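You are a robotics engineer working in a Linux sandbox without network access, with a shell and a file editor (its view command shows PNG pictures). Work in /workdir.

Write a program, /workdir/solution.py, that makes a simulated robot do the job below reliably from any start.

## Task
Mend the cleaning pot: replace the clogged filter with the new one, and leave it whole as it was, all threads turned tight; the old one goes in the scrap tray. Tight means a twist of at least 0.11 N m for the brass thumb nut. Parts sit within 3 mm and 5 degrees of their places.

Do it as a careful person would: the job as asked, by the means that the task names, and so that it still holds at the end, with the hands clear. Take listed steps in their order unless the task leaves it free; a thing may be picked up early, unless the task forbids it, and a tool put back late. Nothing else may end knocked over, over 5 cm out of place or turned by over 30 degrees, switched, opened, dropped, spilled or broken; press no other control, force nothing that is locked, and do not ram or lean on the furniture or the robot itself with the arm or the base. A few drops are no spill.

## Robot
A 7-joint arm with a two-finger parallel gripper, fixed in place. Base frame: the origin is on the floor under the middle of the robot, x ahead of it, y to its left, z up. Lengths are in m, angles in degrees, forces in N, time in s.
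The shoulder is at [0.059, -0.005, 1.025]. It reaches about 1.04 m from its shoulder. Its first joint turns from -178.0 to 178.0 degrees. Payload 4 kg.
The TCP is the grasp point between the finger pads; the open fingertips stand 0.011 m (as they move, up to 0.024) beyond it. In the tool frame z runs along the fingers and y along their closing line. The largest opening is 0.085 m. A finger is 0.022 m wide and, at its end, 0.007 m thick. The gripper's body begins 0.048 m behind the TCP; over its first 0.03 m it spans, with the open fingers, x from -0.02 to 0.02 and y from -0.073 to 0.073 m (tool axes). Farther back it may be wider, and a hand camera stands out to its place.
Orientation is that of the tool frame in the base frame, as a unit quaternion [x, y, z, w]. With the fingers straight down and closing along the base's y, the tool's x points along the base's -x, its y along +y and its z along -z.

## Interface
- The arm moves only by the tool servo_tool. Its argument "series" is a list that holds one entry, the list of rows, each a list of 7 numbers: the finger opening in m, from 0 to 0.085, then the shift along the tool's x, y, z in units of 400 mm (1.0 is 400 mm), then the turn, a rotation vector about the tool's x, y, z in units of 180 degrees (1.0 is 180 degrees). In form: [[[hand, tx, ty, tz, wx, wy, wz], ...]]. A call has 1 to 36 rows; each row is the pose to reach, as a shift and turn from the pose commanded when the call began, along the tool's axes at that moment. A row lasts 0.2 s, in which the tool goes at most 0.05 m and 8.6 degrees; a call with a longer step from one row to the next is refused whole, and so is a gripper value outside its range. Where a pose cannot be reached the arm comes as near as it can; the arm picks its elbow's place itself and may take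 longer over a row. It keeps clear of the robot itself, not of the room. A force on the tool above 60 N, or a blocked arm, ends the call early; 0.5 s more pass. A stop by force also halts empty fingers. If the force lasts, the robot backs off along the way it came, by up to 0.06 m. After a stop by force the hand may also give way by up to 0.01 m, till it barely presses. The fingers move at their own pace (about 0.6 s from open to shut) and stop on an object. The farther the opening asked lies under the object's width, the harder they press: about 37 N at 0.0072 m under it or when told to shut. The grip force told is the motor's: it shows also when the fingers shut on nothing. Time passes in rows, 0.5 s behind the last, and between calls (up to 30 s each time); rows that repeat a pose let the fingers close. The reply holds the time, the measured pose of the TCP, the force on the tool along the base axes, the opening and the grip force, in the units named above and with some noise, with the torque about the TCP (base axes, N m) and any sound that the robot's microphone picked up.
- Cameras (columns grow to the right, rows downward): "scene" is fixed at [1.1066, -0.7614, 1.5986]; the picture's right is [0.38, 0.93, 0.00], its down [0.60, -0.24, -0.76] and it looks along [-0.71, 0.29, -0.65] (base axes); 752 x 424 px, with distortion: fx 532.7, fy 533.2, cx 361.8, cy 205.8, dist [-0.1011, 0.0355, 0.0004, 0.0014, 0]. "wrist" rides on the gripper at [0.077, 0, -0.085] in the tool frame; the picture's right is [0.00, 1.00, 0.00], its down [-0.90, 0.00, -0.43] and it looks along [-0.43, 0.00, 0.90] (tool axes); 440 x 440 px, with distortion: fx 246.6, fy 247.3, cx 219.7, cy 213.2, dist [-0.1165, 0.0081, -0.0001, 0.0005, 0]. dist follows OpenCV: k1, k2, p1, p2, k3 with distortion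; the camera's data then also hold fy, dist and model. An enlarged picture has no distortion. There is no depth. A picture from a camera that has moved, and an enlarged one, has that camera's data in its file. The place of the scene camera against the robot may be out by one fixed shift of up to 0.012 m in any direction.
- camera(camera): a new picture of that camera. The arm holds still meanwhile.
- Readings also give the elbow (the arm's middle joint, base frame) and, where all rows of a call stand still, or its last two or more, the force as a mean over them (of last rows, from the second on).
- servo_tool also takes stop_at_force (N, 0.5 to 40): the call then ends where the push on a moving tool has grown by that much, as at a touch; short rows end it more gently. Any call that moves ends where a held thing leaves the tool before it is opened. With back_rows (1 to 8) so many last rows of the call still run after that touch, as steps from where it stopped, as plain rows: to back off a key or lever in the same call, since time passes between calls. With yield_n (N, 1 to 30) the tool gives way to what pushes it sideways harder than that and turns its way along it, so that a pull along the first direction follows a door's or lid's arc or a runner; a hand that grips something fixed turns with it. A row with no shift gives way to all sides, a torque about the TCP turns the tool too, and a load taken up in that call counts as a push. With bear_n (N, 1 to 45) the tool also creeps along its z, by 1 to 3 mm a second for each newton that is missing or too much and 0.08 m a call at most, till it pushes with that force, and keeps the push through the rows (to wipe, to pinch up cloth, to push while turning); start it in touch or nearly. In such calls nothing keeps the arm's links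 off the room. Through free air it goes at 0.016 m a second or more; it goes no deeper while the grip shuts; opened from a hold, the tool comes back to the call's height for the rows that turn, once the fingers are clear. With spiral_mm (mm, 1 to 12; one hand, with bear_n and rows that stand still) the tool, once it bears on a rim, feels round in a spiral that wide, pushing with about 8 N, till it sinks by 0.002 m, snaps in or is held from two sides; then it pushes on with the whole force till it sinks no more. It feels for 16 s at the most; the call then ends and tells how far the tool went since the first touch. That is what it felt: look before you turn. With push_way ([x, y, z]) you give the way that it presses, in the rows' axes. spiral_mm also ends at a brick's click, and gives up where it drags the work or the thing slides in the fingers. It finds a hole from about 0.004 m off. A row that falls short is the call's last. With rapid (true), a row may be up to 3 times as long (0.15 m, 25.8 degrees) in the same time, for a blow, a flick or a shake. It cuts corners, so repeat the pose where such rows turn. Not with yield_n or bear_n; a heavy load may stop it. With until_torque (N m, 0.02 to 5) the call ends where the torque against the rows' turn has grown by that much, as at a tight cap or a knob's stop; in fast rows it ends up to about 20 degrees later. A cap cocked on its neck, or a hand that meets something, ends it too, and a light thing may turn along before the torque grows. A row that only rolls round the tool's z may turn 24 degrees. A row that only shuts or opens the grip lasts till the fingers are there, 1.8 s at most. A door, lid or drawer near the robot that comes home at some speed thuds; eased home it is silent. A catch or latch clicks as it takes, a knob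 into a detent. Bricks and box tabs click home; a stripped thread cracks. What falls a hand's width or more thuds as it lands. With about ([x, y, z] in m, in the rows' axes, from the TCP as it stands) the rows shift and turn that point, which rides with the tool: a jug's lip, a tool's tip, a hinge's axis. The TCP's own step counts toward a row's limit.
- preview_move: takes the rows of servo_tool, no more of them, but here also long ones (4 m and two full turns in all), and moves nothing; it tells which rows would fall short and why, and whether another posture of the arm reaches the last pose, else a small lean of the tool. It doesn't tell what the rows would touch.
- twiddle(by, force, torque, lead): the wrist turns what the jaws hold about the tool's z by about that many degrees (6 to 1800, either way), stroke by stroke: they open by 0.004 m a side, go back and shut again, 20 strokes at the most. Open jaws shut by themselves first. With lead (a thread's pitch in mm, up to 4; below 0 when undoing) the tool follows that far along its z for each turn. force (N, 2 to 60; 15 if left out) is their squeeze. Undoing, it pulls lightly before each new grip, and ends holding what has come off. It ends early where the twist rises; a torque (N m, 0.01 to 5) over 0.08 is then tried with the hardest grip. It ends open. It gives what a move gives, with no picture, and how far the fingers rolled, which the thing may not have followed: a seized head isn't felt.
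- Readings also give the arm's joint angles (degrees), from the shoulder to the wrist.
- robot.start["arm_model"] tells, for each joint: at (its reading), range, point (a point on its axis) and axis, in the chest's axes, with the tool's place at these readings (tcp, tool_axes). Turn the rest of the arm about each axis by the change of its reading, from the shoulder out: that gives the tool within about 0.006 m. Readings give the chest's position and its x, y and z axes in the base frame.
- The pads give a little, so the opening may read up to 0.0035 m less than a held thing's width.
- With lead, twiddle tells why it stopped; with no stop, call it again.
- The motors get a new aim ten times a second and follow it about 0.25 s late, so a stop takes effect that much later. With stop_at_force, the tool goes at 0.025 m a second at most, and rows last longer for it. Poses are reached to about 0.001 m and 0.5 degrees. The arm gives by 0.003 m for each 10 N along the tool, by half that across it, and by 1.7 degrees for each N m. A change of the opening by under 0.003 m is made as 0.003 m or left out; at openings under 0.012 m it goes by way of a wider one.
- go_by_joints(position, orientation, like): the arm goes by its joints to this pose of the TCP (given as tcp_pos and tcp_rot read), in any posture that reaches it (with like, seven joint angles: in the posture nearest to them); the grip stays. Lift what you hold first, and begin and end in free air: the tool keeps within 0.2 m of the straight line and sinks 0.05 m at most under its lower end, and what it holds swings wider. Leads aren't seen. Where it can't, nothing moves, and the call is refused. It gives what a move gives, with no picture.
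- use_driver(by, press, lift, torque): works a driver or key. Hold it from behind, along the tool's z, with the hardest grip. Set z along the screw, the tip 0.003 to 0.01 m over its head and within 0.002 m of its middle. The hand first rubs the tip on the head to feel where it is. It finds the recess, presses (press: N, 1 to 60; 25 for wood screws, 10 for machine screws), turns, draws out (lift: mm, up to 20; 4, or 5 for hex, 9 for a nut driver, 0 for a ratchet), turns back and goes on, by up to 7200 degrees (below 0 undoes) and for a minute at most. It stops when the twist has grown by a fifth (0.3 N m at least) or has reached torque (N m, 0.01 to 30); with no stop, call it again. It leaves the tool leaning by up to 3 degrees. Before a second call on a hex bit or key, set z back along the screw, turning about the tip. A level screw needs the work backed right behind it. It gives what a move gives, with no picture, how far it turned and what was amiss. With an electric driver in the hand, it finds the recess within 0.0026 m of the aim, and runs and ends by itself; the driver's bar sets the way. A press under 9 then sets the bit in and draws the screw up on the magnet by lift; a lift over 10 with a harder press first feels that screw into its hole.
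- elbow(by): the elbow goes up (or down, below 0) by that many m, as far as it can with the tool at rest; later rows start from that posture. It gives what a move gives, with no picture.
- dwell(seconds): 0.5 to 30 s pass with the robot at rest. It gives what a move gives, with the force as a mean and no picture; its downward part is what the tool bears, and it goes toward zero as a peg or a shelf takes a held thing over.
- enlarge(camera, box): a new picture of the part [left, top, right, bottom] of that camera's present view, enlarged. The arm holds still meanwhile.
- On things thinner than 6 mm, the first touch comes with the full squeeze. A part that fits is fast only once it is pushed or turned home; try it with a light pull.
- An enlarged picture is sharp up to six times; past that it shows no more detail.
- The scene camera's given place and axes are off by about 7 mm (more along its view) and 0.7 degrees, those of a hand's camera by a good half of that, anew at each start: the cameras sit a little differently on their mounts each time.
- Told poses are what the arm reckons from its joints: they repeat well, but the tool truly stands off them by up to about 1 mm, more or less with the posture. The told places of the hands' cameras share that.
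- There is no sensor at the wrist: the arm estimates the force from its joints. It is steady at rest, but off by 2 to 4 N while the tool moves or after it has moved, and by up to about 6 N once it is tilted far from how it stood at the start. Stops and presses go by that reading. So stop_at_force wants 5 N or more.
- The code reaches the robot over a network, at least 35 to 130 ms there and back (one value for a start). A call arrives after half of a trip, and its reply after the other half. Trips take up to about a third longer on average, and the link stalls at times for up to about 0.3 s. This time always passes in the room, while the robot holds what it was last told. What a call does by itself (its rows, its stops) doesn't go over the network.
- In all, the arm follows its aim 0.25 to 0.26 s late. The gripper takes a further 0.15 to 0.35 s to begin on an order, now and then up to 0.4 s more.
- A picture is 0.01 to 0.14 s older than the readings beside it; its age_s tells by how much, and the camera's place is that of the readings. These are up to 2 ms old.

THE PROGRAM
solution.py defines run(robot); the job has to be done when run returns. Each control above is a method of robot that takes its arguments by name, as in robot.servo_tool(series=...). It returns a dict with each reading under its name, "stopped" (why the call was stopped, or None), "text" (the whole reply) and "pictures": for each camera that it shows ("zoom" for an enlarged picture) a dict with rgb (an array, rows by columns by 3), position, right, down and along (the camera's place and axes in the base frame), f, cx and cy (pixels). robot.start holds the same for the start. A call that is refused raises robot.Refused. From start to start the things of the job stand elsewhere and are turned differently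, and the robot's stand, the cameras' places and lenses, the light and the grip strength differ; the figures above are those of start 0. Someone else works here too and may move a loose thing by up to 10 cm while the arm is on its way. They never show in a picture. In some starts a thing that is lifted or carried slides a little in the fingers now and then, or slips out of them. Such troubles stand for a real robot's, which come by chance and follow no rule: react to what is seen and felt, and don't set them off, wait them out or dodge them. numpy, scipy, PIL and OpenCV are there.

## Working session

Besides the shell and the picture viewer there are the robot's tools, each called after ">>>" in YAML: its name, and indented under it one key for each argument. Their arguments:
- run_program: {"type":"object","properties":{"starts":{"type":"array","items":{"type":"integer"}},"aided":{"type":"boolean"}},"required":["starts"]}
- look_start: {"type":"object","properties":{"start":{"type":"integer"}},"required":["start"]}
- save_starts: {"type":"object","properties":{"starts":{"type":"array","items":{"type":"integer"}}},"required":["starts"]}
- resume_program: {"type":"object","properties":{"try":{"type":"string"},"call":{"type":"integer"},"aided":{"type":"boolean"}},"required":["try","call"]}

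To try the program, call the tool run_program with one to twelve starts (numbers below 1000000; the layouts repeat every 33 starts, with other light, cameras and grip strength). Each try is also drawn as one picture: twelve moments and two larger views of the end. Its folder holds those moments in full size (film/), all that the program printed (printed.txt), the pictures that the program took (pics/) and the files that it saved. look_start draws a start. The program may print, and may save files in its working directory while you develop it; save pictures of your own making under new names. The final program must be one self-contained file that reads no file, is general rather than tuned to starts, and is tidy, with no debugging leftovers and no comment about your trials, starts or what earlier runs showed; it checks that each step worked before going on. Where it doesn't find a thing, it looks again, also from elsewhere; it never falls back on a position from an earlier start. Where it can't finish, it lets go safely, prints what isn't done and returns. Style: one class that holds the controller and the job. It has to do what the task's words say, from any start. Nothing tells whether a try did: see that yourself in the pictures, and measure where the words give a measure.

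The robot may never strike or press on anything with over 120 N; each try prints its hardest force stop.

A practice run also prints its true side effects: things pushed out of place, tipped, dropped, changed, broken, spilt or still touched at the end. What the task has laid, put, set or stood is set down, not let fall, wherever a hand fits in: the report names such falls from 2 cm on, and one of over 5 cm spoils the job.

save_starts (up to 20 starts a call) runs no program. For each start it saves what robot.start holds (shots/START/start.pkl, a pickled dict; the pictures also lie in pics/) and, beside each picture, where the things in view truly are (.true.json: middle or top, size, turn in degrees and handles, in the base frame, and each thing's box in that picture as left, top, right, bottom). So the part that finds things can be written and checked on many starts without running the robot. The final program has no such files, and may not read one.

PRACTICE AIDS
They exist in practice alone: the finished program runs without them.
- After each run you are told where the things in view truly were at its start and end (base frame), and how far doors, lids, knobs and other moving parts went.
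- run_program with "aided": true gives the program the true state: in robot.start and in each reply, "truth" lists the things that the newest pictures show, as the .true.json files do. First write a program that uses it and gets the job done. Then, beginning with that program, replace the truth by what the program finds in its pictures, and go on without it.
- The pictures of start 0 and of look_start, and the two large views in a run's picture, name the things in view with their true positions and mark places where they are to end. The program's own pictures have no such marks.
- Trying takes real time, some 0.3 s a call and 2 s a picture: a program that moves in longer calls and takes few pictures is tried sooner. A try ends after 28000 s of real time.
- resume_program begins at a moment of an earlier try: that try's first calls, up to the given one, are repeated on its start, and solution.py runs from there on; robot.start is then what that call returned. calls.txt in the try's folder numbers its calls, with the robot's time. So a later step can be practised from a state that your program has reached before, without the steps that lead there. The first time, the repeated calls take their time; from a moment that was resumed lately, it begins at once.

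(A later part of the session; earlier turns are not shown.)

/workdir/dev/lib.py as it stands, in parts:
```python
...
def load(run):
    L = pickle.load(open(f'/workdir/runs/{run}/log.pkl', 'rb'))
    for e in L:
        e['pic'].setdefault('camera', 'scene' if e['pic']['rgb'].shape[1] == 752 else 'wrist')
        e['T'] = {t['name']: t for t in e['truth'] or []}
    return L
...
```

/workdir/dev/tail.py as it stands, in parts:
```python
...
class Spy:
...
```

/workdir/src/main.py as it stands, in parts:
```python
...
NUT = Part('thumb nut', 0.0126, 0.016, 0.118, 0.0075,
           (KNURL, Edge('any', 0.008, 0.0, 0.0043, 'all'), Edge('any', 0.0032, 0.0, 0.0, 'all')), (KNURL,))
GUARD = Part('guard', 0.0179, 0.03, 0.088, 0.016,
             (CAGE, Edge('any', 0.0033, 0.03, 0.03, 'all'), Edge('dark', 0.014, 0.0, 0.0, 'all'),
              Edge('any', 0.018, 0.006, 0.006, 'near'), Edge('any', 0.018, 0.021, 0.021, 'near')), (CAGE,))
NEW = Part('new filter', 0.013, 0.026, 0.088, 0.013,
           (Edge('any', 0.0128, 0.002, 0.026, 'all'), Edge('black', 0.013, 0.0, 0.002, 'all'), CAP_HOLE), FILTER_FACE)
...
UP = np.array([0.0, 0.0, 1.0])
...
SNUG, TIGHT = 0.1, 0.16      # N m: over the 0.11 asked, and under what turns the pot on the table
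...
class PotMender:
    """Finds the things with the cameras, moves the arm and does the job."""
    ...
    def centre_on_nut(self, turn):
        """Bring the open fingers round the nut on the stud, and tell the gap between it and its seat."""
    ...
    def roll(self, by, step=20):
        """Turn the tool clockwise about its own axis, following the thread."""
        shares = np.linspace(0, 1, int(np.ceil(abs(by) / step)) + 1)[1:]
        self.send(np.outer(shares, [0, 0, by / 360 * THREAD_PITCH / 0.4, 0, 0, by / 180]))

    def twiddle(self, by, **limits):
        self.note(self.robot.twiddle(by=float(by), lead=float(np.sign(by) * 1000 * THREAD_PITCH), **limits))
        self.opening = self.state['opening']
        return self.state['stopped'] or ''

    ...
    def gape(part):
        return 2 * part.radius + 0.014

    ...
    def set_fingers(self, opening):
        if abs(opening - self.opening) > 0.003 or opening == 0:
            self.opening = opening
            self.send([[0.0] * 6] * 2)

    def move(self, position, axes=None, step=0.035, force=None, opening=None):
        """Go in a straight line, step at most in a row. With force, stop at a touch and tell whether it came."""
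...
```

```bash
cd /workdir && for s in 33 34 35 36 37 38; do echo == $s; sed -n '/STEP screw/,$p' runs/022_start$s/log.txt | grep -E "twiddle|roll|gap|STEP|Setback" | cut -c1-260; done; ls runs/022_start33
```

```text
== 33
 447.9 STEP screw the thumb nut tight real 722
 506.6   twiddle 360 None 360.0 [0.3336, -0.6406, 0.8885] j7 -4.6 
 508.5   gap 5.00 [0.3, -0.8, -0.1] []
 567.5   twiddle 720.0 None 720.0 [0.3336, -0.6409, 0.8868] j7 -0.3 
 571.8   gap 3.07 [-0.1, -0.2, 0.3] []
 631.1   twiddle 720.0 None 720.0 [0.3332, -0.6401, 0.8858] j7 1.7 
 635.6   gap 1.10 [0.5, 0.4, 0.9] []
 675.5   twiddle 514.9098948533658 the twist at the wrist rose to the torque asked for 353.0 [0.3334, -0.6402, 0.885] j7 -5.6 
 679.1   gap 0.01 [-1.1, 0.4, 0.8] []
 683.6   roll 16 15.3 None j7 -13.7 F [1.2, 0.7, 4.5] T [-0.16, -0.01, 0.13] 
 687.4   gap -0.06 [-0.6, -1.4, 0.4] []
 693.2   twiddle 12 None 12.0 [0.333, -0.6402, 0.8841] j7 -9.9 
 694.2   gap 0.08 [0.0, -1.0, 2.2] []
 705.8   twiddle 147.65087219056107 the twist at the wrist rose to the torque asked for 1.0 [0.3333, -0.6403, 0.8843] j7 -13.0 
 709.8   gap -0.03 [-0.4, -0.6, 0.8] []
 714.1   roll 16 15.9 None j7 -13.9 F [2.5, -1.3, 3.0] T [0.2, -0.2, 0.07] 
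 717.8   gap 0.16 [0.6, 0.0, -0.1] []
 723.8   twiddle 12 None 12.0 [0.3332, -0.6407, 0.8849] j7 -9.7 
 724.9   gap 0.01 [0.7, -0.4, 0.3] []
 737.1   twiddle 124.53996370229692 the twist at the wrist rose to the torque asked for 1.0 [0.3331, -0.6406, 0.885] j7 -13.4 
 738.2   gap -0.03 [0.4, -1.4, 0.0] []
 742.5   roll 16 15.6 None j7 -28.4 F [-0.7, -2.9, 3.5] T [0.17, -0.15, 0.28] 
 750.1   gap 0.05 [0.2, -0.2, 1.0] []
 761.9   twiddle 12 the twist at the wrist rose to the torque asked for 1.0 [0.3334, -0.6404, 0.8843] j7 0.9 
 761.9 STEP clear the hand real 1335
== 34
 437.5 STEP screw the thumb nut tight real 755
 486.0   twiddle 360 None 360.0 [0.2878, -0.4393, 0.8896] j7 -150.6 
 494.4   gap 5.07 [0.2, -0.5, -1.0] []
 544.0   twiddle 720.0 None 720.0 [0.2872, -0.4391, 0.8874] j7 -145.7 
 552.6   gap 2.91 [-0.8, 0.3, 0.4] []
 602.2   twiddle 720.0 None 720.0 [0.2872, -0.4394, 0.8859] j7 -144.8 
 610.6   gap 0.93 [1.3, -1.0, -1.6] []
 641.5   twiddle 455.7048142510788 the twist at the wrist rose to the torque asked for 342.0 [0.287, -0.4391, 0.8848] j7 -105.5 
 650.3   gap -0.19 [-0.1, -0.2, -0.4] []
 654.6   roll 16 15.8 None j7 -4.7 F [1.7, -2.6, 1.7] T [0.21, -0.07, 0.16] 
 660.7   gap -0.17 [-0.8, 1.0, -2.1] []
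 672.2   twiddle 12 the twist at the wrist rose to the torque asked for 1.0 [0.2869, -0.439, 0.8847] j7 5.0 
 672.2 STEP clear the hand real 1190
== 35
 491.2 STEP screw the thumb nut tight real 772
 550.0   twiddle 360 None 360.0 [0.3718, -0.5503, 0.8898] j7 -8.8 
 552.8   gap 4.97 [1.8, -1.6, 0.5] []
 612.4   twiddle 720.0 None 720.0 [0.3715, -0.5502, 0.8875] j7 0.6 
 615.2   gap 3.04 [0.5, 0.4, 0.2] []
 665.0   twiddle 720.0 None 720.0 [0.3716, -0.5502, 0.8855] j7 -161.1 
 675.8   gap 1.05 [1.7, 0.8, 0.9] []
 715.5   twiddle 498.9443246438795 the twist at the wrist rose to the torque asked for 361.0 [0.3717, -0.5502, 0.8855] j7 -1.4 
 717.6   gap -0.21 [0.7, -1.0, 0.9] []
 722.0   roll 16 15.6 None j7 -10.4 F [3.0, 2.0, 3.3] T [-0.02, 0.63, 0.23] 
 727.4   gap -0.04 [0.7, 0.6, 0.1] []
 739.7   twiddle 12 None 12.0 [0.3722, -0.5514, 0.885] j7 -6.7 
 744.2   gap 0.08 [0.7, -0.5, 0.9] []
 755.9   twiddle 148.15269029251334 the twist at the wrist rose to the torque asked for 1.0 [0.3725, -0.5514, 0.8854] j7 2.8 
 757.9   gap 0.01 [1.5, -0.7, -1.5] []
 762.5   roll 16 15.8 None j7 -10.3 F [1.9, 0.8, 3.6] T [0.07, 0.17, 0.21] 
 766.1   gap 0.01 [1.8, -0.1, -0.5] []
 778.6   twiddle 12 None 12.0 [0.3723, -0.5513, 0.8835] j7 -6.3 
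 781.6   gap 0.13 [2.0, 0.3, -0.1] []
 793.0   twiddle 165.7567813602333 the twist at the wrist rose to the torque asked for 0.0 [0.3724, -0.5511, 0.8834] j7 2.4 
 796.6   gap 0.05 [0.4, -0.5, 0.1] []
 800.9   roll 16 15.5 None j7 -10.4 F [3.6, 0.1, 2.5] T [-0.04, 0.24, 0.13] 
 804.7   gap 0.05 [1.9, -2.0, 0.4] []
 810.8   twiddle 12 None 12.0 [0.3719, -0.5506, 0.8848] j7 -6.9 
 814.6   gap 0.06 [1.8, -2.0, 0.3] []
 826.0   twiddle 142.49980877571113 the twist at the wrist rose to the torque asked for 1.0 [0.372, -0.5511, 0.8847] j7 3.4 
 827.1   gap -0.06 [-1.9, -0.5, -1.2] []
 831.6   roll 16 15.6 None j7 -10.8 F [1.7, -2.3, 1.4] T [-0.04, 0.26, 0.19] 
 835.4   gap 0.00 [2.5, -1.0, 0.1] []
 848.0   twiddle 12 the twist at the wrist rose to the torque asked for 1.0 [0.3722, -0.5514, 0.8844] j7 -7.9 
 848.0 STEP clear the hand real 1443
== 36
 431.9 STEP screw the thumb nut tight real 674
 482.4   twiddle 360 None 360.0 [0.1553, -0.3668, 0.8892] j7 -135.8 
 491.4   gap 4.92 [0.1, 0.4, 0.7] []
 541.5   twiddle 720.0 None 720.0 [0.1555, -0.3666, 0.8885] j7 -135.2 
 550.4   gap 2.84 [1.2, -0.1, -0.5] []
 599.6   twiddle 720.0 None 720.0 [0.1555, -0.3661, 0.8859] j7 -135.6 
 609.4   gap 1.11 [0.1, -0.8, 1.1] []
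 640.0   twiddle 520.3204715169861 the twist at the wrist rose to the torque asked for 346.0 [0.155, -0.3667, 0.8847] j7 -93.7 
 646.3   gap -0.01 [0.3, 0.2, -0.1] []
 650.6   roll 16 15.4 None j7 0.3 F [1.5, 1.2, 4.6] T [-0.22, -0.14, 0.43] 
 656.0   gap 0.09 [0.4, -0.2, 0.3] []
 668.0   twiddle 12 the twist at the wrist rose to the torque asked for 1.0 [0.1554, -0.3681, 0.8835] j7 8.3 
 668.0 STEP clear the hand real 1099
== 37
 453.8 STEP screw the thumb nut tight real 712
Setback (screw the thumb nut tight): the thumb nut slipped out of the fingers
 635.8   twiddle 360 None 360.0 [0.2771, -0.6618, 0.8912] j7 -1.5 
 637.8   gap 5.18 [0.2, -1.5, 1.1] []
 697.4   twiddle 720.0 None 720.0 [0.2775, -0.6629, 0.8907] j7 0.6 
 701.1   gap 3.28 [-0.6, -1.5, 1.4] []
 760.2   twiddle 720.0 None 720.0 [0.2775, -0.6636, 0.8883] j7 1.3 
 763.8   gap 1.29 [0.7, 0.6, -0.2] []
 803.5   twiddle 584.9890260993805 the twist at the wrist rose to the torque asked for 353.0 [0.277, -0.6632, 0.8869] j7 -0.8 
 805.5   gap 0.15 [2.4, -0.1, 0.4] []
 809.8   roll 16 15.6 None j7 -13.1 F [-1.1, -0.9, 4.1] T [-0.06, 0.12, 0.21] 
 815.2   gap 0.23 [3.0, -0.3, 0.9] []
 826.6   twiddle 12 the twist at the wrist rose to the torque asked for 0.0 [0.2767, -0.6621, 0.8871] j7 1.9 
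 826.6 STEP clear the hand real 1361
== 38
 450.0 STEP screw the thumb nut tight real 748
 508.9   twiddle 360 None 360.0 [0.1512, -0.6498, 0.8896] j7 -6.1 
 512.4   gap 5.00 [1.1, -0.4, -0.1] []
 572.1   twiddle 720.0 None 720.0 [0.1513, -0.6494, 0.8881] j7 1.0 
 575.6   gap 2.87 [1.4, -0.1, -0.7] []
 635.3   twiddle 720.0 None 720.0 [0.151, -0.65, 0.8849] j7 3.8 
 637.2   gap 0.99 [0.3, 0.6, -0.8] []
 676.9   twiddle 477.59281785610494 the twist at the wrist rose to the torque asked for 363.0 [0.1511, -0.6497, 0.8846] j7 -2.3 
 678.8   gap -0.07 [0.1, 0.7, -1.9] []
 683.3   roll 16 15.7 None j7 -10.1 F [-0.6, -2.0, 1.2] T [0.03, 0.13, 0.25] 
 688.6   gap -0.00 [0.3, -1.0, -0.3] []
 700.9   twiddle 12 None 12.0 [0.151, -0.6495, 0.8851] j7 -5.9 
 704.6   gap -0.09 [0.1, -1.0, -0.5] []
 716.2   twiddle 86.30728444078962 the twist at the wrist rose to the torque asked for 0.0 [0.1511, -0.6492, 0.8845] j7 5.0 
 718.9   gap -0.21 [1.5, -0.1, 0.1] []
 723.2   roll 16 15.9 None j7 -10.0 F [2.2, 1.5, 2.8] T [-0.19, 0.09, 0.29] 
 728.6   gap 0.03 [-0.8, 0.0, -0.9] []
 741.7   twiddle 12 the twist at the wrist rose to the torque asked for 1.0 [0.1512, -0.6492, 0.8851] j7 -5.5 
 741.7 STEP clear the hand real 1294
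calls.txt
film
film.png
log.pkl
log.txt
pics
printed.txt
solution.py
```

View /workdir/runs/022_start33/film.png

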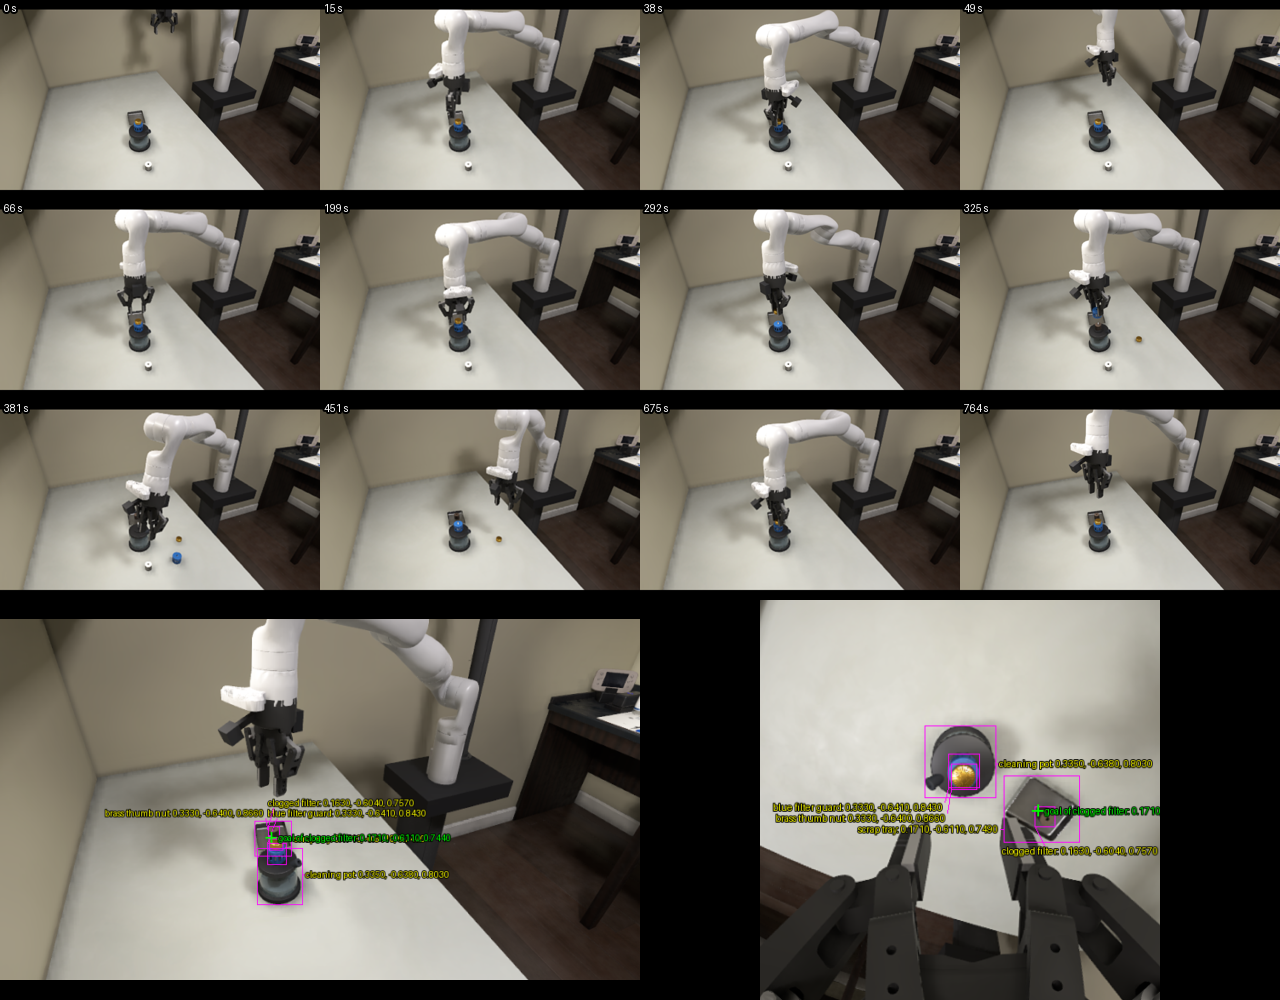

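```bash
cd /workdir && ls dev runs | head -120 && tail -45 runs/022_start35/calls.txt | cut -c1-220; grep -E "mount" runs/022_start35/log.txt | tail -1; for f in dev/exp1.py dev/exp2.py dev/exp3.py; do echo "--- $f"; cat $f; done 2>/dev/null | cut -c1-240
```

```text
dev:
base.py
c0.py
cal.pkl
ds.pkl
ds.py
e1.py
e2.py
e3.py
e4.py
e5.py
e6.py
e7.py
e8.py
e9.py
ev.py
ev.txt
exp1.py
exp2.py
exp3.py
exp4.py
geo.py
lib.py
lsheet.py
main_015.py
main_020.py
pl.py
sheet.py
show.py
st.py
t0.py
t1.py
t2.py
t3.py
tail.py
v0.py
v1.py
v2.py
v3.py

runs:
002_start1
004_start0
005_start0
006_start0
007_start0
008_start0
009_start0
010_start0
011_start1
011_start14
011_start2
011_start21
011_start28
011_start9
012_start1
012_start14
012_start21
012_start9
013_start1
013_start14
013_start9
014_start0
014_start10
014_start11
014_start12
014_start15
014_start16
014_start3
014_start4
014_start5
014_start6
014_start7
014_start8
015_start2
015_start28
015_start3
015_start7
016_start2
016_start28
016_start7
017_start0
017_start18
017_start3
017_start7
018_start0
018_start18
018_start3
018_start7
019_start18
019_start3
019_start7
020_start1
020_start10
020_start13
020_start17
020_start19
020_start22
020_start23
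020_start5
020_start6
021_start0
021_start1
021_start10
021_start12
021_start14
021_start20
021_start22
021_start26
021_start27
021_start32
021_start4
021_start9
022_start33
022_start34
022_start35
022_start36
022_start37
022_start38
303 757.9 s servo_tool
304 759.5 s servo_tool
305 760.3 s servo_tool
306 762.5 s servo_tool
307 763.7 s servo_tool
308 764.8 s dwell
309 764.9 s enlarge
310 766.1 s servo_tool
311 778.6 s twiddle
312 779.7 s dwell
313 779.8 s enlarge
314 780.8 s servo_tool
315 781.6 s servo_tool
316 793.0 s twiddle
317 794.1 s dwell
318 794.2 s enlarge
319 795.0 s servo_tool
320 795.8 s servo_tool
321 796.6 s servo_tool
322 798.0 s servo_tool
323 798.7 s servo_tool
324 800.9 s servo_tool
325 802.3 s servo_tool
326 803.4 s dwell
327 803.5 s enlarge
328 804.7 s servo_tool
329 810.8 s twiddle
330 811.9 s dwell
331 812.0 s enlarge
332 813.1 s servo_tool
333 813.9 s servo_tool
334 814.6 s servo_tool
335 826.0 s twiddle
336 827.1 s dwell
337 827.2 s enlarge
338 828.6 s servo_tool
339 829.4 s servo_tool
340 831.6 s servo_tool
341 833.0 s servo_tool
342 834.1 s dwell
343 834.1 s enlarge
344 835.4 s servo_tool
345 848.0 s twiddle
346 849.0 s servo_tool
347 850.2 s servo_tool
  38.3   mount [ 0.32 -3.29  8.23] [ 0.06 -0.21 -0.14] pot [ 370.85 -551.16  740.1 ]
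--- dev/exp1.py

def tr(m):
    m.look(m.pot + 0.11 * UP, 0.055)
    T = {t['name']: t for t in m.robot.truth}
    n, p = T['brass thumb nut'], T['cleaning pot']
    s = m.state
    return 'tcp', m.position * 1000, 'j7', s['joint angles'][6], 'F', s.get('mean force'), 'Tz', s['ft_torque'][2], 'o', s['opening'], s['grip_force'], 'nut', n['centre'][2], n['yaw'], n['tilt'], 'pot', p['centre'][2], p['yaw'], p['tilt']
def roll(m, by, lift=0.0, rate=20, **k):
    n = int(np.ceil(abs(by) / rate))
    m.send([[0, 0, -lift * j / n / 0.4, 0, 0, by * j / n / 180] for j in range(1, n + 1)], **k)
def job(m):
    m.study_pot()
    m.centre_on_nut()
    for k in range(11):
        m.move(m.position, m.frame(m.position, -90))
        h = m.centre_on_nut()
        m.set_fingers(0.021)
        roll(m, -180, 0.0005)
        m.p('stroke', k, 'gap %.2f' % ((h - NUT.seat) * 1000), *tr(m))
        m.set_fingers(m.gape(NUT))
    m.move(m.position, m.frame(m.position, -150))
    h = m.centre_on_nut(); m.p('gap', h - NUT.seat)
    m.set_fingers(0.021)
    m.p('grip', *tr(m))
    for k in range(15):
        roll(m, -20); m.p('step', k, *tr(m))
    m.set_fingers(m.gape(NUT)); m.p('open', *tr(m))
    m.move(m.position, m.frame(m.position, -150))
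    h = m.centre_on_nut(); m.p('gap', h - NUT.seat)
    m.set_fingers(0.021)
    m.p('grip', *tr(m))
    for k in range(6):
        roll(m, -20); m.p('step', k, *tr(m))
    for k in range(6):
        m.move(m.position + 0.001 * UP); m.p('lift', k, *tr(m))
    for k in range(4):
        roll(m, -20); m.p('step', k, *tr(m))
--- dev/exp2.py

_hover = Dev.hover_with_part
def hover(self, axes):
    _hover(self, axes)
    done = self.__dict__.setdefault('offs', set())
    if self.held.part.name not in done:
        done.add(self.held.part.name); a = self.robot.start['clock'] * 0 + np.random.uniform(0, 6.28)
        self.held = self.held._replace(base=self.held.base + 0.0015 * np.array([np.cos(a), np.sin(a), 0])); self.p('  OFFSET', np.degrees(a))
Dev.hover_with_part = hover
--- dev/exp3.py

def rel(m):
    m.robot.camera(camera='wrist')
    T = {t['name']: t for t in m.robot.truth}
    n, p = T['brass thumb nut'], T['cleaning pot']
    return 'past %.0f pot %.0f' % ((p['yaw'] - n['yaw'] + 180) % 360 - 180, p['yaw'])
def tz(m, n=10):
    v = [m.robot.dwell(seconds=0.5)['ft_torque'][2] for _ in range(n)]
    return 'Tz %.3f sd %.3f' % (np.mean(v), np.std(v))
def undo(m, by):
    m.centre_on_nut(0); m.set_fingers(0.0); m.move(m.position - 0.002 * UP); PotMender.roll(m, -by, step=5); m.set_fingers(m.gape(NUT)); m.centre_on_nut(0)
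def job(m):
    m.study_pot()
    undo(m, 30); m.p('X undone', rel(m), tz(m))
    m.set_fingers(0.0); m.move(m.position - 0.003 * UP); m.p('X gripped', rel(m), tz(m))
    for k in range(17):
        PotMender.roll(m, 4, step=2); m.p('X step', k, rel(m), tz(m))
    m.set_fingers(m.gape(NUT)); m.p('X open', rel(m), tz(m))
    undo(m, 90); m.p('X undone', rel(m))
    for tq in (0.1, 0.1, 0.1, 0.2, 0.2):
        r = PotMender.twiddle(m, 200, torque=tq); m.p('X twiddle', tq, m.state.get('fingers rolled'), r, rel(m))
        undo(m, 70)
    for tq, step in ((0.22, 1.5), (0.3, 1.5), (0.3, 3), (0.4, 1.5)):
        m.set_fingers(0.0); m.move(m.position - 0.003 * UP); PotMender.roll(m, 45, step=9)
        for k in range(2):
            PotMender.roll(m, 45, step=step, until_torque=tq); m.p('X until', tq, step, m.state['stopped'], rel(m))
            if m.state['stopped']: break
        m.set_fingers(m.gape(NUT)); undo(m, 75)
```

```bash
cd /workdir && for s in 019_start18 019_start3 019_start7; do echo == $s; grep -E " X " runs/$s/log.txt | cut -c1-200; done; grep -n twiddle runs/022_start35/calls.txt; python - <<'E'
import pickle
L=pickle.load(open('runs/022_start35/log.pkl','rb'))
print(L[-1]['mount'].tolist(), L[-1]['pot'].tolist(), L[-1]['table'])
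print(L[-1]['r'])
E
```

```text
== 019_start18
  54.8 X undone past -30 pot 166 Tz 0.156 sd 0.005
  67.5 X gripped past -30 pot 166 Tz 0.120 sd 0.000
  79.0 X step 0 past -26 pot 166 Tz 0.118 sd 0.007
  90.4 X step 1 past -22 pot 166 Tz 0.074 sd 0.005
 101.8 X step 2 past -19 pot 166 Tz 0.124 sd 0.005
 113.2 X step 3 past -15 pot 166 Tz 0.133 sd 0.006
 124.6 X step 4 past -11 pot 166 Tz 0.054 sd 0.007
 136.1 X step 5 past -7 pot 166 Tz 0.050 sd 0.008
 147.5 X step 6 past -4 pot 166 Tz -0.014 sd 0.011
 158.9 X step 7 past 0 pot 166 Tz 0.084 sd 0.009
 170.4 X step 8 past 2 pot 166 Tz 0.042 sd 0.010
 181.8 X step 9 past 2 pot 166 Tz 0.089 sd 0.013
 193.2 X step 10 past 5 pot 166 Tz -0.008 sd 0.022
 204.6 X step 11 past 9 pot 166 Tz 0.151 sd 0.015
 216.1 X step 12 past 13 pot 166 Tz 0.178 sd 0.027
 227.5 X step 13 past 16 pot 166 Tz 0.147 sd 0.032
 239.0 X step 14 past 19 pot 166 Tz 0.100 sd 0.038
 250.5 X step 15 past 22 pot 166 Tz 0.103 sd 0.019
 261.9 X step 16 past 24 pot 166 Tz 0.138 sd 0.026
 273.7 X open past 23 pot 165 Tz 0.073 sd 0.005
 307.6 X undone past -35 pot 169
 321.0 X twiddle 0.1 32.0 the twist at the wrist rose to the torque asked for past 4 pot 169
 352.5 X twiddle 0.1 61.0 the twist at the wrist rose to the torque asked for past 4 pot 169
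 384.8 X twiddle 0.1 61.0 the twist at the wrist rose to the torque asked for past 5 pot 169
 419.4 X twiddle 0.2 72.0 the twist at the wrist rose to the torque asked for past 18 pot 169
 454.1 X twiddle 0.2 81.0 the twist at the wrist rose to the torque asked for past 17 pot 167
 480.6 X until 0.22 1.5 stopped in row 7: the torque grew by the amount asked; the commanded pose is now the measured one past 8 pot 168
 514.5 X until 0.3 1.5 stopped in row 29: the torque grew by the amount asked; the commanded pose is now the measured one past 18 pot 168
 543.1 X until 0.3 3 stopped in row 15: the torque grew by the amount asked; the commanded pose is now the measured one past 19 pot 168
 575.5 X until 0.4 1.5 None past 19 pot 167
 582.1 X until 0.4 1.5 None past 29 pot 161
== 019_start3
  54.6 X undone past -30 pot 131 Tz 0.050 sd 0.006
  67.5 X gripped past -29 pot 131 Tz 0.099 sd 0.008
  79.2 X step 0 past -25 pot 131 Tz -0.021 sd 0.005
  90.7 X step 1 past -21 pot 131 Tz 0.040 sd 0.009
 102.2 X step 2 past -17 pot 131 Tz -0.051 sd 0.005
 113.8 X step 3 past -12 pot 131 Tz -0.101 sd 0.009
 125.3 X step 4 past -8 pot 131 Tz -0.048 sd 0.009
 136.9 X step 5 past -4 pot 131 Tz 0.003 sd 0.006
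 148.4 X step 6 past -1 pot 131 Tz 0.076 sd 0.005
 160.0 X step 7 past 4 pot 131 Tz 0.018 sd 0.012
 171.5 X step 8 past 8 pot 131 Tz 0.023 sd 0.010
 183.1 X step 9 past 11 pot 130 Tz 0.077 sd 0.017
 194.7 X step 10 past 14 pot 130 Tz 0.062 sd 0.017
 206.2 X step 11 past 17 pot 130 Tz 0.091 sd 0.018
 217.8 X step 12 past 17 pot 130 Tz 0.122 sd 0.017
 229.5 X step 13 past 17 pot 130 Tz 0.107 sd 0.025
 241.0 X step 14 past 17 pot 130 Tz -0.009 sd 0.025
 252.8 X step 15 past 17 pot 130 Tz 0.055 sd 0.024
 264.3 X step 16 past 18 pot 130 Tz 0.138 sd 0.054
 276.7 X open past 18 pot 130 Tz 0.093 sd 0.005
 312.3 X undone past -73 pot 130
 326.9 X twiddle 0.1 71.0 the twist at the wrist rose to the torque asked for past 5 pot 130
 360.3 X twiddle 0.1 60.0 the twist at the wrist rose to the torque asked for past 19 pot 130
 393.0 X twiddle 0.1 41.0 the twist at the wrist rose to the torque asked for past 5 pot 131
 424.5 X twiddle 0.2 71.0 the twist at the wrist rose to the torque asked for past 19 pot 130
 459.6 X twiddle 0.2 200.0  past 25 pot 21
 493.4 X until 0.22 1.5 stopped in row 30: the torque grew by the amount asked; the commanded pose is now the measured one past 21 pot 22
 525.2 X until 0.3 1.5 stopped in row 26: the torque grew by the amount asked; the commanded pose is now the measured one past 14 pot 22
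 552.3 X until 0.3 3 None past 19 pot 21
 553.6 X until 0.3 3 stopped in row 3: the torque grew by the amount asked; the commanded pose is now the measured one past 24 pot 21
 589.9 X until 0.4 1.5 None past 19 pot 21
 598.9 X until 0.4 1.5 None past 27 pot 16
== 019_start7
  55.8 X undone past -30 pot -159 Tz 0.037 sd 0.008
  68.3 X gripped past -30 pot -159 Tz -0.025 sd 0.008
  79.9 X step 0 past -27 pot -159 Tz 0.006 sd 0.010
  91.3 X step 1 past -23 pot -159 Tz 0.047 sd 0.016
 102.8 X step 2 past -20 pot -159 Tz 0.006 sd 0.013
 114.2 X step 3 past -17 pot -159 Tz 0.074 sd 0.014
 125.7 X step 4 past -13 pot -159 Tz -0.102 sd 0.010
 137.1 X step 5 past -9 pot -159 Tz -0.131 sd 0.019
 148.5 X step 6 past -6 pot -159 Tz -0.064 sd 0.017
 160.0 X step 7 past -2 pot -159 Tz 0.007 sd 0.010
 171.4 X step 8 past 2 pot -159 Tz 0.019 sd 0.017
 182.8 X step 9 past 6 pot -159 Tz 0.036 sd 0.012
 194.3 X step 10 past 10 pot -159 Tz 0.008 sd 0.010
 205.7 X step 11 past 14 pot -159 Tz 0.039 sd 0.016
 217.2 X step 12 past 17 pot -159 Tz 0.092 sd 0.017
 228.6 X step 13 past 20 pot -159 Tz 0.111 sd 0.036
 240.1 X step 14 past 23 pot -159 Tz 0.120 sd 0.029
 251.5 X step 15 past 26 pot -159 Tz 0.021 sd 0.045
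 262.9 X step 16 past 29 pot -160 Tz 0.230 sd 0.058
 274.8 X open past 29 pot -160 Tz 0.161 sd 0.005
 305.3 X undone past -59 pot -157
 319.1 X twiddle 0.1 61.0 the twist at the wrist rose to the torque asked for past 7 pot -157
 355.5 X twiddle 0.1 61.0 the twist at the wrist rose to the torque asked for past 6 pot -157
 388.1 X twiddle 0.1 71.0 the twist at the wrist rose to the torque asked for past 10 pot -157
 424.0 X twiddle 0.2 71.0 the twist at the wrist rose to the torque asked for past 16 pot -157
 459.9 X twiddle 0.2 71.0 the twist at the wrist rose to the torque asked for past 15 pot -162
 487.1 X until 0.22 1.5 stopped in row 15: the torque grew by the amount asked; the commanded pose is now the measured one past 17 pot -161
 514.7 X until 0.3 1.5 stopped in row 8: the torque grew by the amount asked; the commanded pose is now the measured one past 3 pot -161
 544.2 X until 0.3 3 stopped in row 14: the torque grew by the amount asked; the commanded pose is now the measured one past 11 pot -161
 577.6 X until 0.4 1.5 stopped in row 23: the torque grew by the amount asked; the commanded pose is now the measured one past 13 pot -161
59:59 139.1 s twiddle
66:66 207.7 s twiddle
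73:73 275.1 s twiddle
260:260 550.0 s twiddle
265:265 612.4 s twiddle
270:270 665.0 s twiddle
280:280 715.5 s twiddle
293:293 739.7 s twiddle
300:300 755.9 s twiddle
311:311 778.6 s twiddle
316:316 793.0 s twiddle
329:329 810.8 s twiddle
335:335 826.0 s twiddle
345:345 848.0 s twiddle
[0.00031794819561802484, -0.003292519639438809, 0.008229186972700529, 0.0009835270649608686, -0.003652277473754512, -0.0023750944801796525] [0.3716849270322822, -0.5516334359479872, 0.7401000000000001] 0.7401000000000001
{'stopped': None, 'text': 'clock: 834.1\ntcp_pos: [0.3722, -0.551, 0.8828]\ntcp_rot: [0.783, -0.622, -0.002, -0.002]\nforce: [0.7, -0.6, -1.0]\nmean force: [0.56, -0.47, -1.02]\nft_torque: [0.01, 0.17, 0.02]\nopening: 0.0389\ngrip_force: 0.0\njoint angles: [-55.8, 52.5, 12.2, 54.4, -10.1, 74.3, -10.9]\nelbow: [0.2439, -0.28, 1.28]\nchest position: [-0.0001, -0.0001, 1.0248]\nchest axes: [[1.0, 0.0, 0.0], [0.0, 1.0, 0.0], [0.0, 0.0, 1.0]]', 'clock': 834.1, 'tcp_pos': [0.3722, -0.551, 0.8828], 'tcp_rot': [0.783, -0.622, -0.002, -0.002], 'force': [0.7, -0.6, -1.0], 'mean force': [0.56, -0.47, -1.02], 'ft_torque': [0.01, 0.17, 0.02], 'opening': 0.0389, 'grip_force': 0.0, 'joint angles': [-55.8, 52.5, 12.2, 54.4, -10.1, 74.3, -10.9], 'elbow': [0.2439, -0.28, 1.28], 'chest position': [-0.0001, -0.0001, 1.0248], 'chest axes': [[1.0, 0.0, 0.0], [0.0, 1.0, 0.0], [0.0, 0.0, 1.0]]}
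```

```bash
cd /workdir && cat > dev/exp5.py <<'E'

def rel(m):
    m.robot.camera(camera='wrist')
    T = {t['name']: t for t in m.robot.truth}
    n, p = T['brass thumb nut'], T['cleaning pot']
    r = (p['yaw'] - n['yaw'])
    if not hasattr(m, 'r0'): m.r0 = r
    return 'past %.0f pot %.0f' % ((r - m.r0 + 180) % 360 - 180, p['yaw'])
def restore(m, mount, pot):
    m.mount = np.array(mount); m.pot = np.array(pot); m.table = pot[2]; m.fitted = [NEW, GUARD, NUT]
def heard(m): return [l for l in m.state['text'].split('\n') if 'heard' in l]
def job(m):
    restore(m, MOUNT, POT)
    m.p('X begin', rel(m), m.state['text'])
    for k in range(5):
        m.centre_on_nut(0)
        m.set_fingers(0.0)
        m.p('X shut', rel(m), m.state['grip_force'])
        m.move(m.position - 0.002 * UP)
        PotMender.roll(m, 16, step=2)
        m.p('X rolled', rel(m), heard(m))
        m.set_fingers(m.gape(NUT))
        m.centre_on_nut(0)
        r = PotMender.twiddle(m, 12, torque=TIGHT); m.p('X tw12', r, m.state.get('fingers rolled'), rel(m), heard(m))
        m.centre_on_nut(0)
        r = PotMender.twiddle(m, 140, torque=SNUG); m.p('X tw140', r, m.state.get('fingers rolled'), rel(m), heard(m))
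E
(cat src/main.py dev/tail.py dev/exp5.py; echo "MOUNT = [0.00031794819561802484, -0.003292519639438809, 0.008229186972700529, 0.0009835270649608686, -0.003652277473754512, -0.0023750944801796525]; POT = [0.3716849270322822, -0.5516334359479872, 0.7401]") > solution.py
```

```text
(no output)
```

>>> resume_program:
  try: "022_start35"
  call: 280
  aided: true

```text
start 35: the program crashed; ended at 716 s after 0 calls; force stops 0; side effects: none; picture: runs/023_start35/film.png
truly, at the start (base frame, m): cleaning pot middle [0.374, -0.55, 0.803], turned -175.0 degrees; new filter middle [0.378, -0.633, 0.753], turned -79.0 degrees; blue filter guard middle [0.371, -0.55, 0.843], turned -175.0 degrees; brass thumb nut middle [0.371, -0.55, 0.866], turned -175.0 degrees; scrap tray top [0.093, -0.604, 0.744], turned 169.0 degrees
truly, at the end (base frame, m): cleaning pot middle [0.375, -0.55, 0.803], turned -175.0 degrees; new filter middle [0.371, -0.551, 0.841], turned -76.0 degrees; blue filter guard middle [0.371, -0.551, 0.843], turned -166.0 degrees; brass thumb nut middle [0.372, -0.55, 0.866], turned -52.0 degrees; clogged filter middle [0.085, -0.609, 0.757], turned 155.0 degrees; scrap tray top [0.093, -0.604, 0.744], turned 169.0 degrees; scrap tray middle [0.093, -0.604, 0.749], turned 169.0 degrees
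Traceback (most recent call last):
  File "solution.py", line 1237, in run
    o = sys.stdout; sys.stdout = open('log.txt', 'w', buffering=1); m = Dev(Spy(robot))
                                                                        ~~~^^^^^^^^^^^^
  File "solution.py", line 1176, in __init__
    super().__init__(robot)
    ~~~~~~~~~~~~~~~~^^^^^^^
  File "solution.py", line 64, in __init__
    wrist = self.lenses['wrist']
            ~~~~~~~~~~~^^^^^^^^^
KeyError: 'wrist'
```

```bash
cd /workdir && cat >> dev/exp5.py <<'E'
_Spy = Spy.__init__
def spy_init(self, robot):
    _Spy(self, robot)
    if 'wrist' not in self.start.get('pictures', {}) or 'arm_model' not in self.start:
        s = dict(self.start)
        s['pictures'] = {c: robot.camera(camera=c)['pictures'][c] for c in ('scene', 'wrist')}
        s.setdefault('arm_model', {'point': [[0.059, -0.005, -0.1], [0.059, -0.005, 0.0]]})
        self.start = s
Spy.__init__ = spy_init
E
(cat src/main.py dev/tail.py dev/exp5.py; echo "MOUNT = [0.00031794819561802484, -0.003292519639438809, 0.008229186972700529, 0.0009835270649608686, -0.003652277473754512, -0.0023750944801796525]; POT = [0.3716849270322822, -0.5516334359479872, 0.7401]") > solution.py
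```

```text
(no output)
```

>>> resume_program:
  try: "022_start35"
  call: 280
  aided: true

```text
start 35: the program ran to its end; ended at 910 s after 114 calls; force stops 0; side effects: none; picture: runs/024_start35/film.png
truly, at the start (base frame, m): cleaning pot middle [0.374, -0.55, 0.803], turned -175.0 degrees; new filter middle [0.378, -0.633, 0.753], turned -79.0 degrees; blue filter guard middle [0.371, -0.55, 0.843], turned -175.0 degrees; brass thumb nut middle [0.371, -0.55, 0.866], turned -175.0 degrees; scrap tray top [0.093, -0.604, 0.744], turned 169.0 degrees
truly, at the end (base frame, m): cleaning pot middle [0.376, -0.552, 0.803], turned 179.0 degrees; new filter middle [0.372, -0.552, 0.841], turned -82.0 degrees; blue filter guard middle [0.372, -0.552, 0.843], turned -172.0 degrees; brass thumb nut middle [0.372, -0.552, 0.866], turned -77.0 degrees; clogged filter middle [0.085, -0.609, 0.757], turned 155.0 degrees; scrap tray top [0.093, -0.604, 0.744], turned 169.0 degrees; scrap tray middle [0.093, -0.604, 0.749], turned 169.0 degrees
```

```bash
cd /workdir && d=$(ls -d runs/*_start35 | tail -1); grep -vE "fit|settle" $d/log.txt | cut -c1-220
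```

```text
 715.5 X begin past 0 pot -175 clock: 715.5
tcp_pos: [0.3716, -0.55, 0.8855]
tcp_rot: [0.837, -0.547, 0.002, -0.004]
force: [1.5, 0.0, -0.1]
mean force: [1.58, 0.08, 0.05]
ft_torque: [-0.13, 0.3, 0.01]
opening: 0.0389
grip_force: 0.0
joint angles: [-57.2, 51.8, 8.9, 55.0, -7.7, 73.7, -1.4]
elbow: [0.235, -0.282, 1.284]
chest position: [-0.0001, -0.0001, 1.0248]
chest axes: [[1.0, 0.0, 0.0], [0.0, 1.0, 0.0], [0.0, 0.0, 1.0]]
fingers rolled: 361.0
strokes: 5
stopped: the twist at the wrist rose to the torque asked for
 720.2   gap -0.04 [0.9, 1.3, -0.3] [('pot', -175.0), ('nut', -52.0)]
 721.6 X shut past 0 pot -175 22.0
 724.7 X rolled past 10 pot -175 []
 730.6   gap 0.06 [2.3, -0.6, 0.7] [('pot', -175.0), ('nut', -62.0)]
 743.2 X tw12 the twist at the wrist rose to the torque asked for 1.0 past 7 pot -175 []
 744.4   gap 0.12 [3.3, -0.5, 1.8] [('pot', -175.0), ('nut', -59.0)]
 755.9 X tw140 the twist at the wrist rose to the torque asked for 0.0 past 8 pot -175 []
 759.8   gap -0.06 [2.2, -0.4, -0.3] [('pot', -175.0), ('nut', -60.0)]
 761.1 X shut past 8 pot -175 21.1
 764.2 X rolled past 10 pot -175 []
 767.9   gap -0.11 [3.0, -0.6, -0.1] [('pot', -176.0), ('nut', -62.0)]
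 780.8 X tw12  12.0 past 7 pot -175 []
 782.0   gap 0.03 [1.7, -0.3, 0.6] [('pot', -175.0), ('nut', -59.0)]
 793.5 X tw140 the twist at the wrist rose to the torque asked for 0.0 past 7 pot -175 []
 794.7   gap 0.06 [3.2, -1.8, -0.5] [('pot', -175.0), ('nut', -59.0)]
 796.2 X shut past 7 pot -175 21.1
 799.3 X rolled past 17 pot -176 []
 804.5   gap -0.09 [2.0, -1.7, -0.5] [('pot', -176.0), ('nut', -70.0)]
 816.6 X tw12 the twist at the wrist rose to the torque asked for 0.0 past 18 pot -176 []
 818.7   gap -0.09 [2.2, -2.1, 1.2] [('pot', -176.0), ('nut', -71.0)]
 830.1 X tw140 the twist at the wrist rose to the torque asked for 0.0 past 18 pot -176 []
 833.7   gap -0.06 [2.1, -1.1, -0.5] [('pot', -176.0), ('nut', -71.0)]
 835.3 X shut past 18 pot -176 22.4
 838.4 X rolled past 18 pot -177 []
 842.3   gap -0.12 [2.2, -1.4, 0.2] [('pot', -177.0), ('nut', -72.0)]
 853.7 X tw12 the twist at the wrist rose to the torque asked for 1.0 past 18 pot -177 []
 857.4   gap -0.06 [2.1, 0.3, -0.3] [('pot', -177.0), ('nut', -72.0)]
 869.6 X tw140 the twist at the wrist rose to the torque asked for 0.0 past 19 pot -177 []
 873.2   gap -0.13 [0.8, -0.1, 0.3] [('pot', -177.0), ('nut', -73.0)]
 874.8 X shut past 19 pot -177 21.1
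 877.9 X rolled past 19 pot -178 []
 881.8   gap 0.07 [1.9, 1.0, 0.0] [('pot', -178.0), ('nut', -74.0)]
 893.1 X tw12 the twist at the wrist rose to the torque asked for 0.0 past 20 pot -179 []
 898.4   gap 0.03 [1.3, 0.7, 0.8] [('pot', -179.0), ('nut', -76.0)]
 910.0 X tw140 the twist at the wrist rose to the torque asked for 0.0 past 19 pot 179 []
```

```bash
cd /workdir && python - <<'E'
import pickle,glob,numpy as np
for d in sorted(glob.glob('runs/02[0-2]_*')+glob.glob('runs/01[489]_*')):
    try: L=pickle.load(open(d+'/log.pkl','rb'))
    except Exception as e: continue
    g=[e['r']['grip_force'] for e in L if e['r']['grip_force']>5]
    if g: print(d[5:], 'max %.1f'%max(g), 'med %.1f'%np.median(g), end=' | ')
E
```

```text
014_start0 max 37.1 med 36.7 | 014_start10 max 41.2 med 40.5 | 014_start11 max 42.1 med 41.6 | 014_start12 max 24.6 med 23.8 | 014_start15 max 42.5 med 38.4 | 014_start16 max 29.1 med 28.9 | 014_start3 max 34.4 med 33.8 | 014_start4 max 35.5 med 34.8 | 014_start5 max 36.1 med 35.9 | 014_start6 max 42.1 med 41.7 | 014_start7 max 34.7 med 34.2 | 014_start8 max 44.2 med 43.9 | 018_start0 max 36.8 med 36.5 | 018_start18 max 21.2 med 20.7 | 018_start3 max 34.2 med 33.5 | 018_start7 max 43.0 med 42.3 | 020_start1 max 16.8 med 16.8 | 020_start10 max 41.3 med 41.1 | 020_start13 max 14.1 med 14.1 | 020_start17 max 28.3 med 28.1 | 020_start19 max 44.8 med 43.6 | 020_start22 max 27.6 med 26.7 | 020_start23 max 35.2 med 34.6 | 020_start5 max 17.4 med 17.4 | 020_start6 max 42.3 med 41.7 | 021_start0 max 37.3 med 36.7 | 021_start1 max 43.1 med 42.7 | 021_start10 max 41.3 med 40.8 | 021_start12 max 23.9 med 23.2 | 021_start14 max 18.3 med 18.3 | 021_start20 max 28.4 med 27.7 | 021_start22 max 27.3 med 26.6 | 021_start26 max 30.1 med 29.9 | 021_start27 max 24.9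 med 24.6 | 021_start32 max 43.4 med 42.8 | 021_start4 max 34.2 med 33.8 | 021_start9 max 35.1 med 33.9 | 022_start33 max 24.2 med 23.6 | 022_start34 max 29.2 med 28.8 | 022_start35 max 22.3 med 21.7 | 022_start36 max 38.3 med 37.7 | 022_start37 max 37.2 med 36.6 | 022_start38 max 32.3 med 31.4 | 
```

```bash
cd /workdir && for s in 35 37; do echo == $s; sed -n '/STEP take the guard/,/STEP put/p;/STEP fit the guard/,/STEP screw/p' runs/022_start$s/log.txt | cut -c1-220; done
```

```text
== 35
 340.6 STEP take the guard off real 516
 346.3   fit 36 confirm<search<find_pot<on_stud d [ 0.28 -0.45  1.26] q 0.95
 347.5   fit 37 track_pot<on_stud<find<take d [-0.23  0.37  0.  ] q 0.98
 347.5   fit 37 on_stud<find<take<put_aside d [ 0.13 -0.26 -2.22] q 1.00
 347.5   plan [ 371.9  -551.63  863.88] turn 0 lean [0. 0.] room -0.5
 353.4   fit 38 shift_of<grasp<take<put_aside d [ 0.12 -0.25  0.  ] q 0.92
 355.1   settle grasp<take<put_aside [ 0.31  0.01 -0.32] 1.7s
 356.5   held guard [ 0.23 -0.03 35.42] [-0. -0. -1.] 0.0365 j567 [43.0, 79.4, -21.8]
 362.6   fit 41 check_hold<set_down<park<put_aside d [-1.06 -0.57  0.87] q 0.95
 362.6   fit 41 check_hold<set_down<park<put_aside d [-1.44 -0.13  0.  ] q 0.95
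 362.6   held guard [-0.71  1.07 35.42] [-0. -0. -1.] 0.0353 j567 [42.0, 83.1, -24.6]
 370.4   stop move<set_down<park<put_aside [0.4808, -0.4137, 0.7748] [2.5, -1.9, 2.7] stopped in row 12: the force on the tool []
 372.8 STEP put the clogged filter in the scrap tray real 576
 456.7 STEP fit the guard real 712
 460.5   recognise 52 guard [ 479.77 -413.37  740.1 ] (array([ 480.31, -413.37,  740.1 ]), array([0., 0., 1.]), 'q 0.85') 
 460.5   plan [ 480.31 -413.37  775.1 ] turn 0 lean [0. 0.] room 59.7
 469.6   fit 53 shift_of<grasp<take<take_upright d [ 0.01 -0.21  0.  ] q 1.00
 471.3   settle grasp<take<take_upright<fit_on [-0.38 -0.09 -0.4 ] 1.7s
 473.2   held guard [ 0.12  0.05 35.2 ] [ 0.  0. -1.] 0.0353 j567 [45.8, 63.4, -29.4]
 478.6   fit 54 track_pot<hover_with_part<thread_on<fit_on d [ 0.23 -0.23  0.  ] q 0.93
 478.6   fit 54 check_hold<hover_with_part<thread_on<fit_on d [-0.46 -0.08  1.85] q 0.76
 478.6   held guard [-0.05  0.5  33.35] [ 0.  0. -1.] 0.0353 j567 [37.9, 80.4, -21.9]
 483.9   settle thread_on<fit_on [-0.22  0.39  0.25] 2.4s
 486.3   stop move<thread_on<fit_on [0.3722, -0.5505, 0.8616] [3.0, -0.3, 1.2] stopped in row 9: the force on the tool  []
 487.4   fit 55 check_hold<thread_on<fit_on d [ 0.14 -0.54  0.79] q 0.97
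 487.4   fit 55 check_hold<thread_on<fit_on d [-0.1 -0.1  0. ] q 0.91
 487.4   held guard [-0.01  0.64 33.35] [ 0.  0. -1.] 0.0353 j567 [40.7, 78.0, -21.1]
 491.2   fit 56 track_pot<on_stud<fit_on d [ 0.03 -0.17  0.  ] q 0.95
 491.2   fit 56 on_stud<fit_on d [-0.03  0.11 -3.27] q 0.99
 491.2 STEP screw the thumb nut tight real 772
== 37
 312.0 STEP take the guard off real 468
 316.1   fit 29 confirm<search<find_pot<on_stud d [0.81 0.53 1.1 ] q 0.93
 317.3   fit 30 track_pot<on_stud<find<take d [-0.22  0.26  0.  ] q 0.94
 317.3   fit 30 on_stud<find<take<put_aside d [ 0.16 -0.15 -2.29] q 1.00
 317.3   plan [ 278.5  -661.92  865.11] turn 0 lean [0. 0.] room -0.8
 323.0   fit 31 shift_of<grasp<take<put_aside d [ 0.44 -0.2   0.  ] q 0.87
 323.0   settle grasp<take<put_aside [-0.06  0.38 -0.09] 0.0s
 325.0   held guard [-0.59 -0.46 35.09] [ 0.01 -0.   -1.  ] 0.0368 j567 [32.5, 87.5, -9.0]
 331.1   fit 34 check_hold<set_down<park<put_aside d [ 0.04  0.97 -0.43] q 0.95
 331.1   fit 34 check_hold<set_down<park<put_aside d [0.18 0.65 0.  ] q 0.95
 331.1   held guard [-1.05 -0.95 35.09] [ 0.01 -0.   -1.  ] 0.0368 j567 [31.5, 78.3, -19.1]
 338.9   stop move<set_down<park<put_aside [0.3622, -0.5052, 0.7758] [0.9, 0.3, 0.7] stopped in row 12: the force on the tool []
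 341.6 STEP put the clogged filter in the scrap tray real 521
 418.6 STEP fit the guard real 654
 422.7   recognise 45 guard [ 362.34 -503.77  741.4 ] (array([ 361.36, -504.31,  741.4 ]), array([0., 0., 1.]), 'q 0.89') 
 422.7   plan [ 361.36 -504.31  776.4 ] turn 0 lean [0. 0.] room 48.8
 431.0   fit 46 shift_of<grasp<take<take_upright d [ 0.31 -0.16  0.  ] q 0.99
 433.5   settle grasp<take<take_upright<fit_on [-0.13 -0.67  0.3 ] 2.5s
 435.4   held guard [ 0.57  0.34 34.8 ] [-0. -0. -1.] 0.0363 j567 [35.6, 59.1, -23.5]
 441.5   fit 47 track_pot<hover_with_part<thread_on<fit_on d [-0.61  0.18  0.  ] q 0.94
 441.5   fit 47 check_hold<hover_with_part<thread_on<fit_on d [ 0.59  1.41 -1.41] q 0.85
 441.5   fit 47 check_hold<hover_with_part<thread_on<fit_on d [0.77 0.75 0.  ] q 0.72
 441.5   held guard [ 0.09 -0.62 34.8 ] [-0. -0. -1.] 0.0357 j567 [31.5, 88.0, -12.0]
 446.2   settle thread_on<fit_on [ 0.14 -0.28  0.1 ] 0.8s
 448.8   stop move<thread_on<fit_on [0.2777, -0.6624, 0.8647] [0.7, -1.1, 1.9] stopped in row 10: the force on the tool []
 449.9   fit 48 check_hold<thread_on<fit_on d [ 0.09  0.38 -0.7 ] q 0.96
 449.9   fit 48 check_hold<thread_on<fit_on d [ 0.19 -0.14  0.  ] q 0.92
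 449.9   held guard [ 0.29 -0.76 34.8 ] [-0. -0. -1.] 0.0357 j567 [31.6, 88.6, -7.9]
 453.8   fit 49 track_pot<on_stud<fit_on d [ 0.65 -0.33  0.  ] q 0.91
 453.8   fit 49 on_stud<fit_on d [ 0.03  0.06 -3.12] q 0.97
 453.8 STEP screw the thumb nut tight real 712
```

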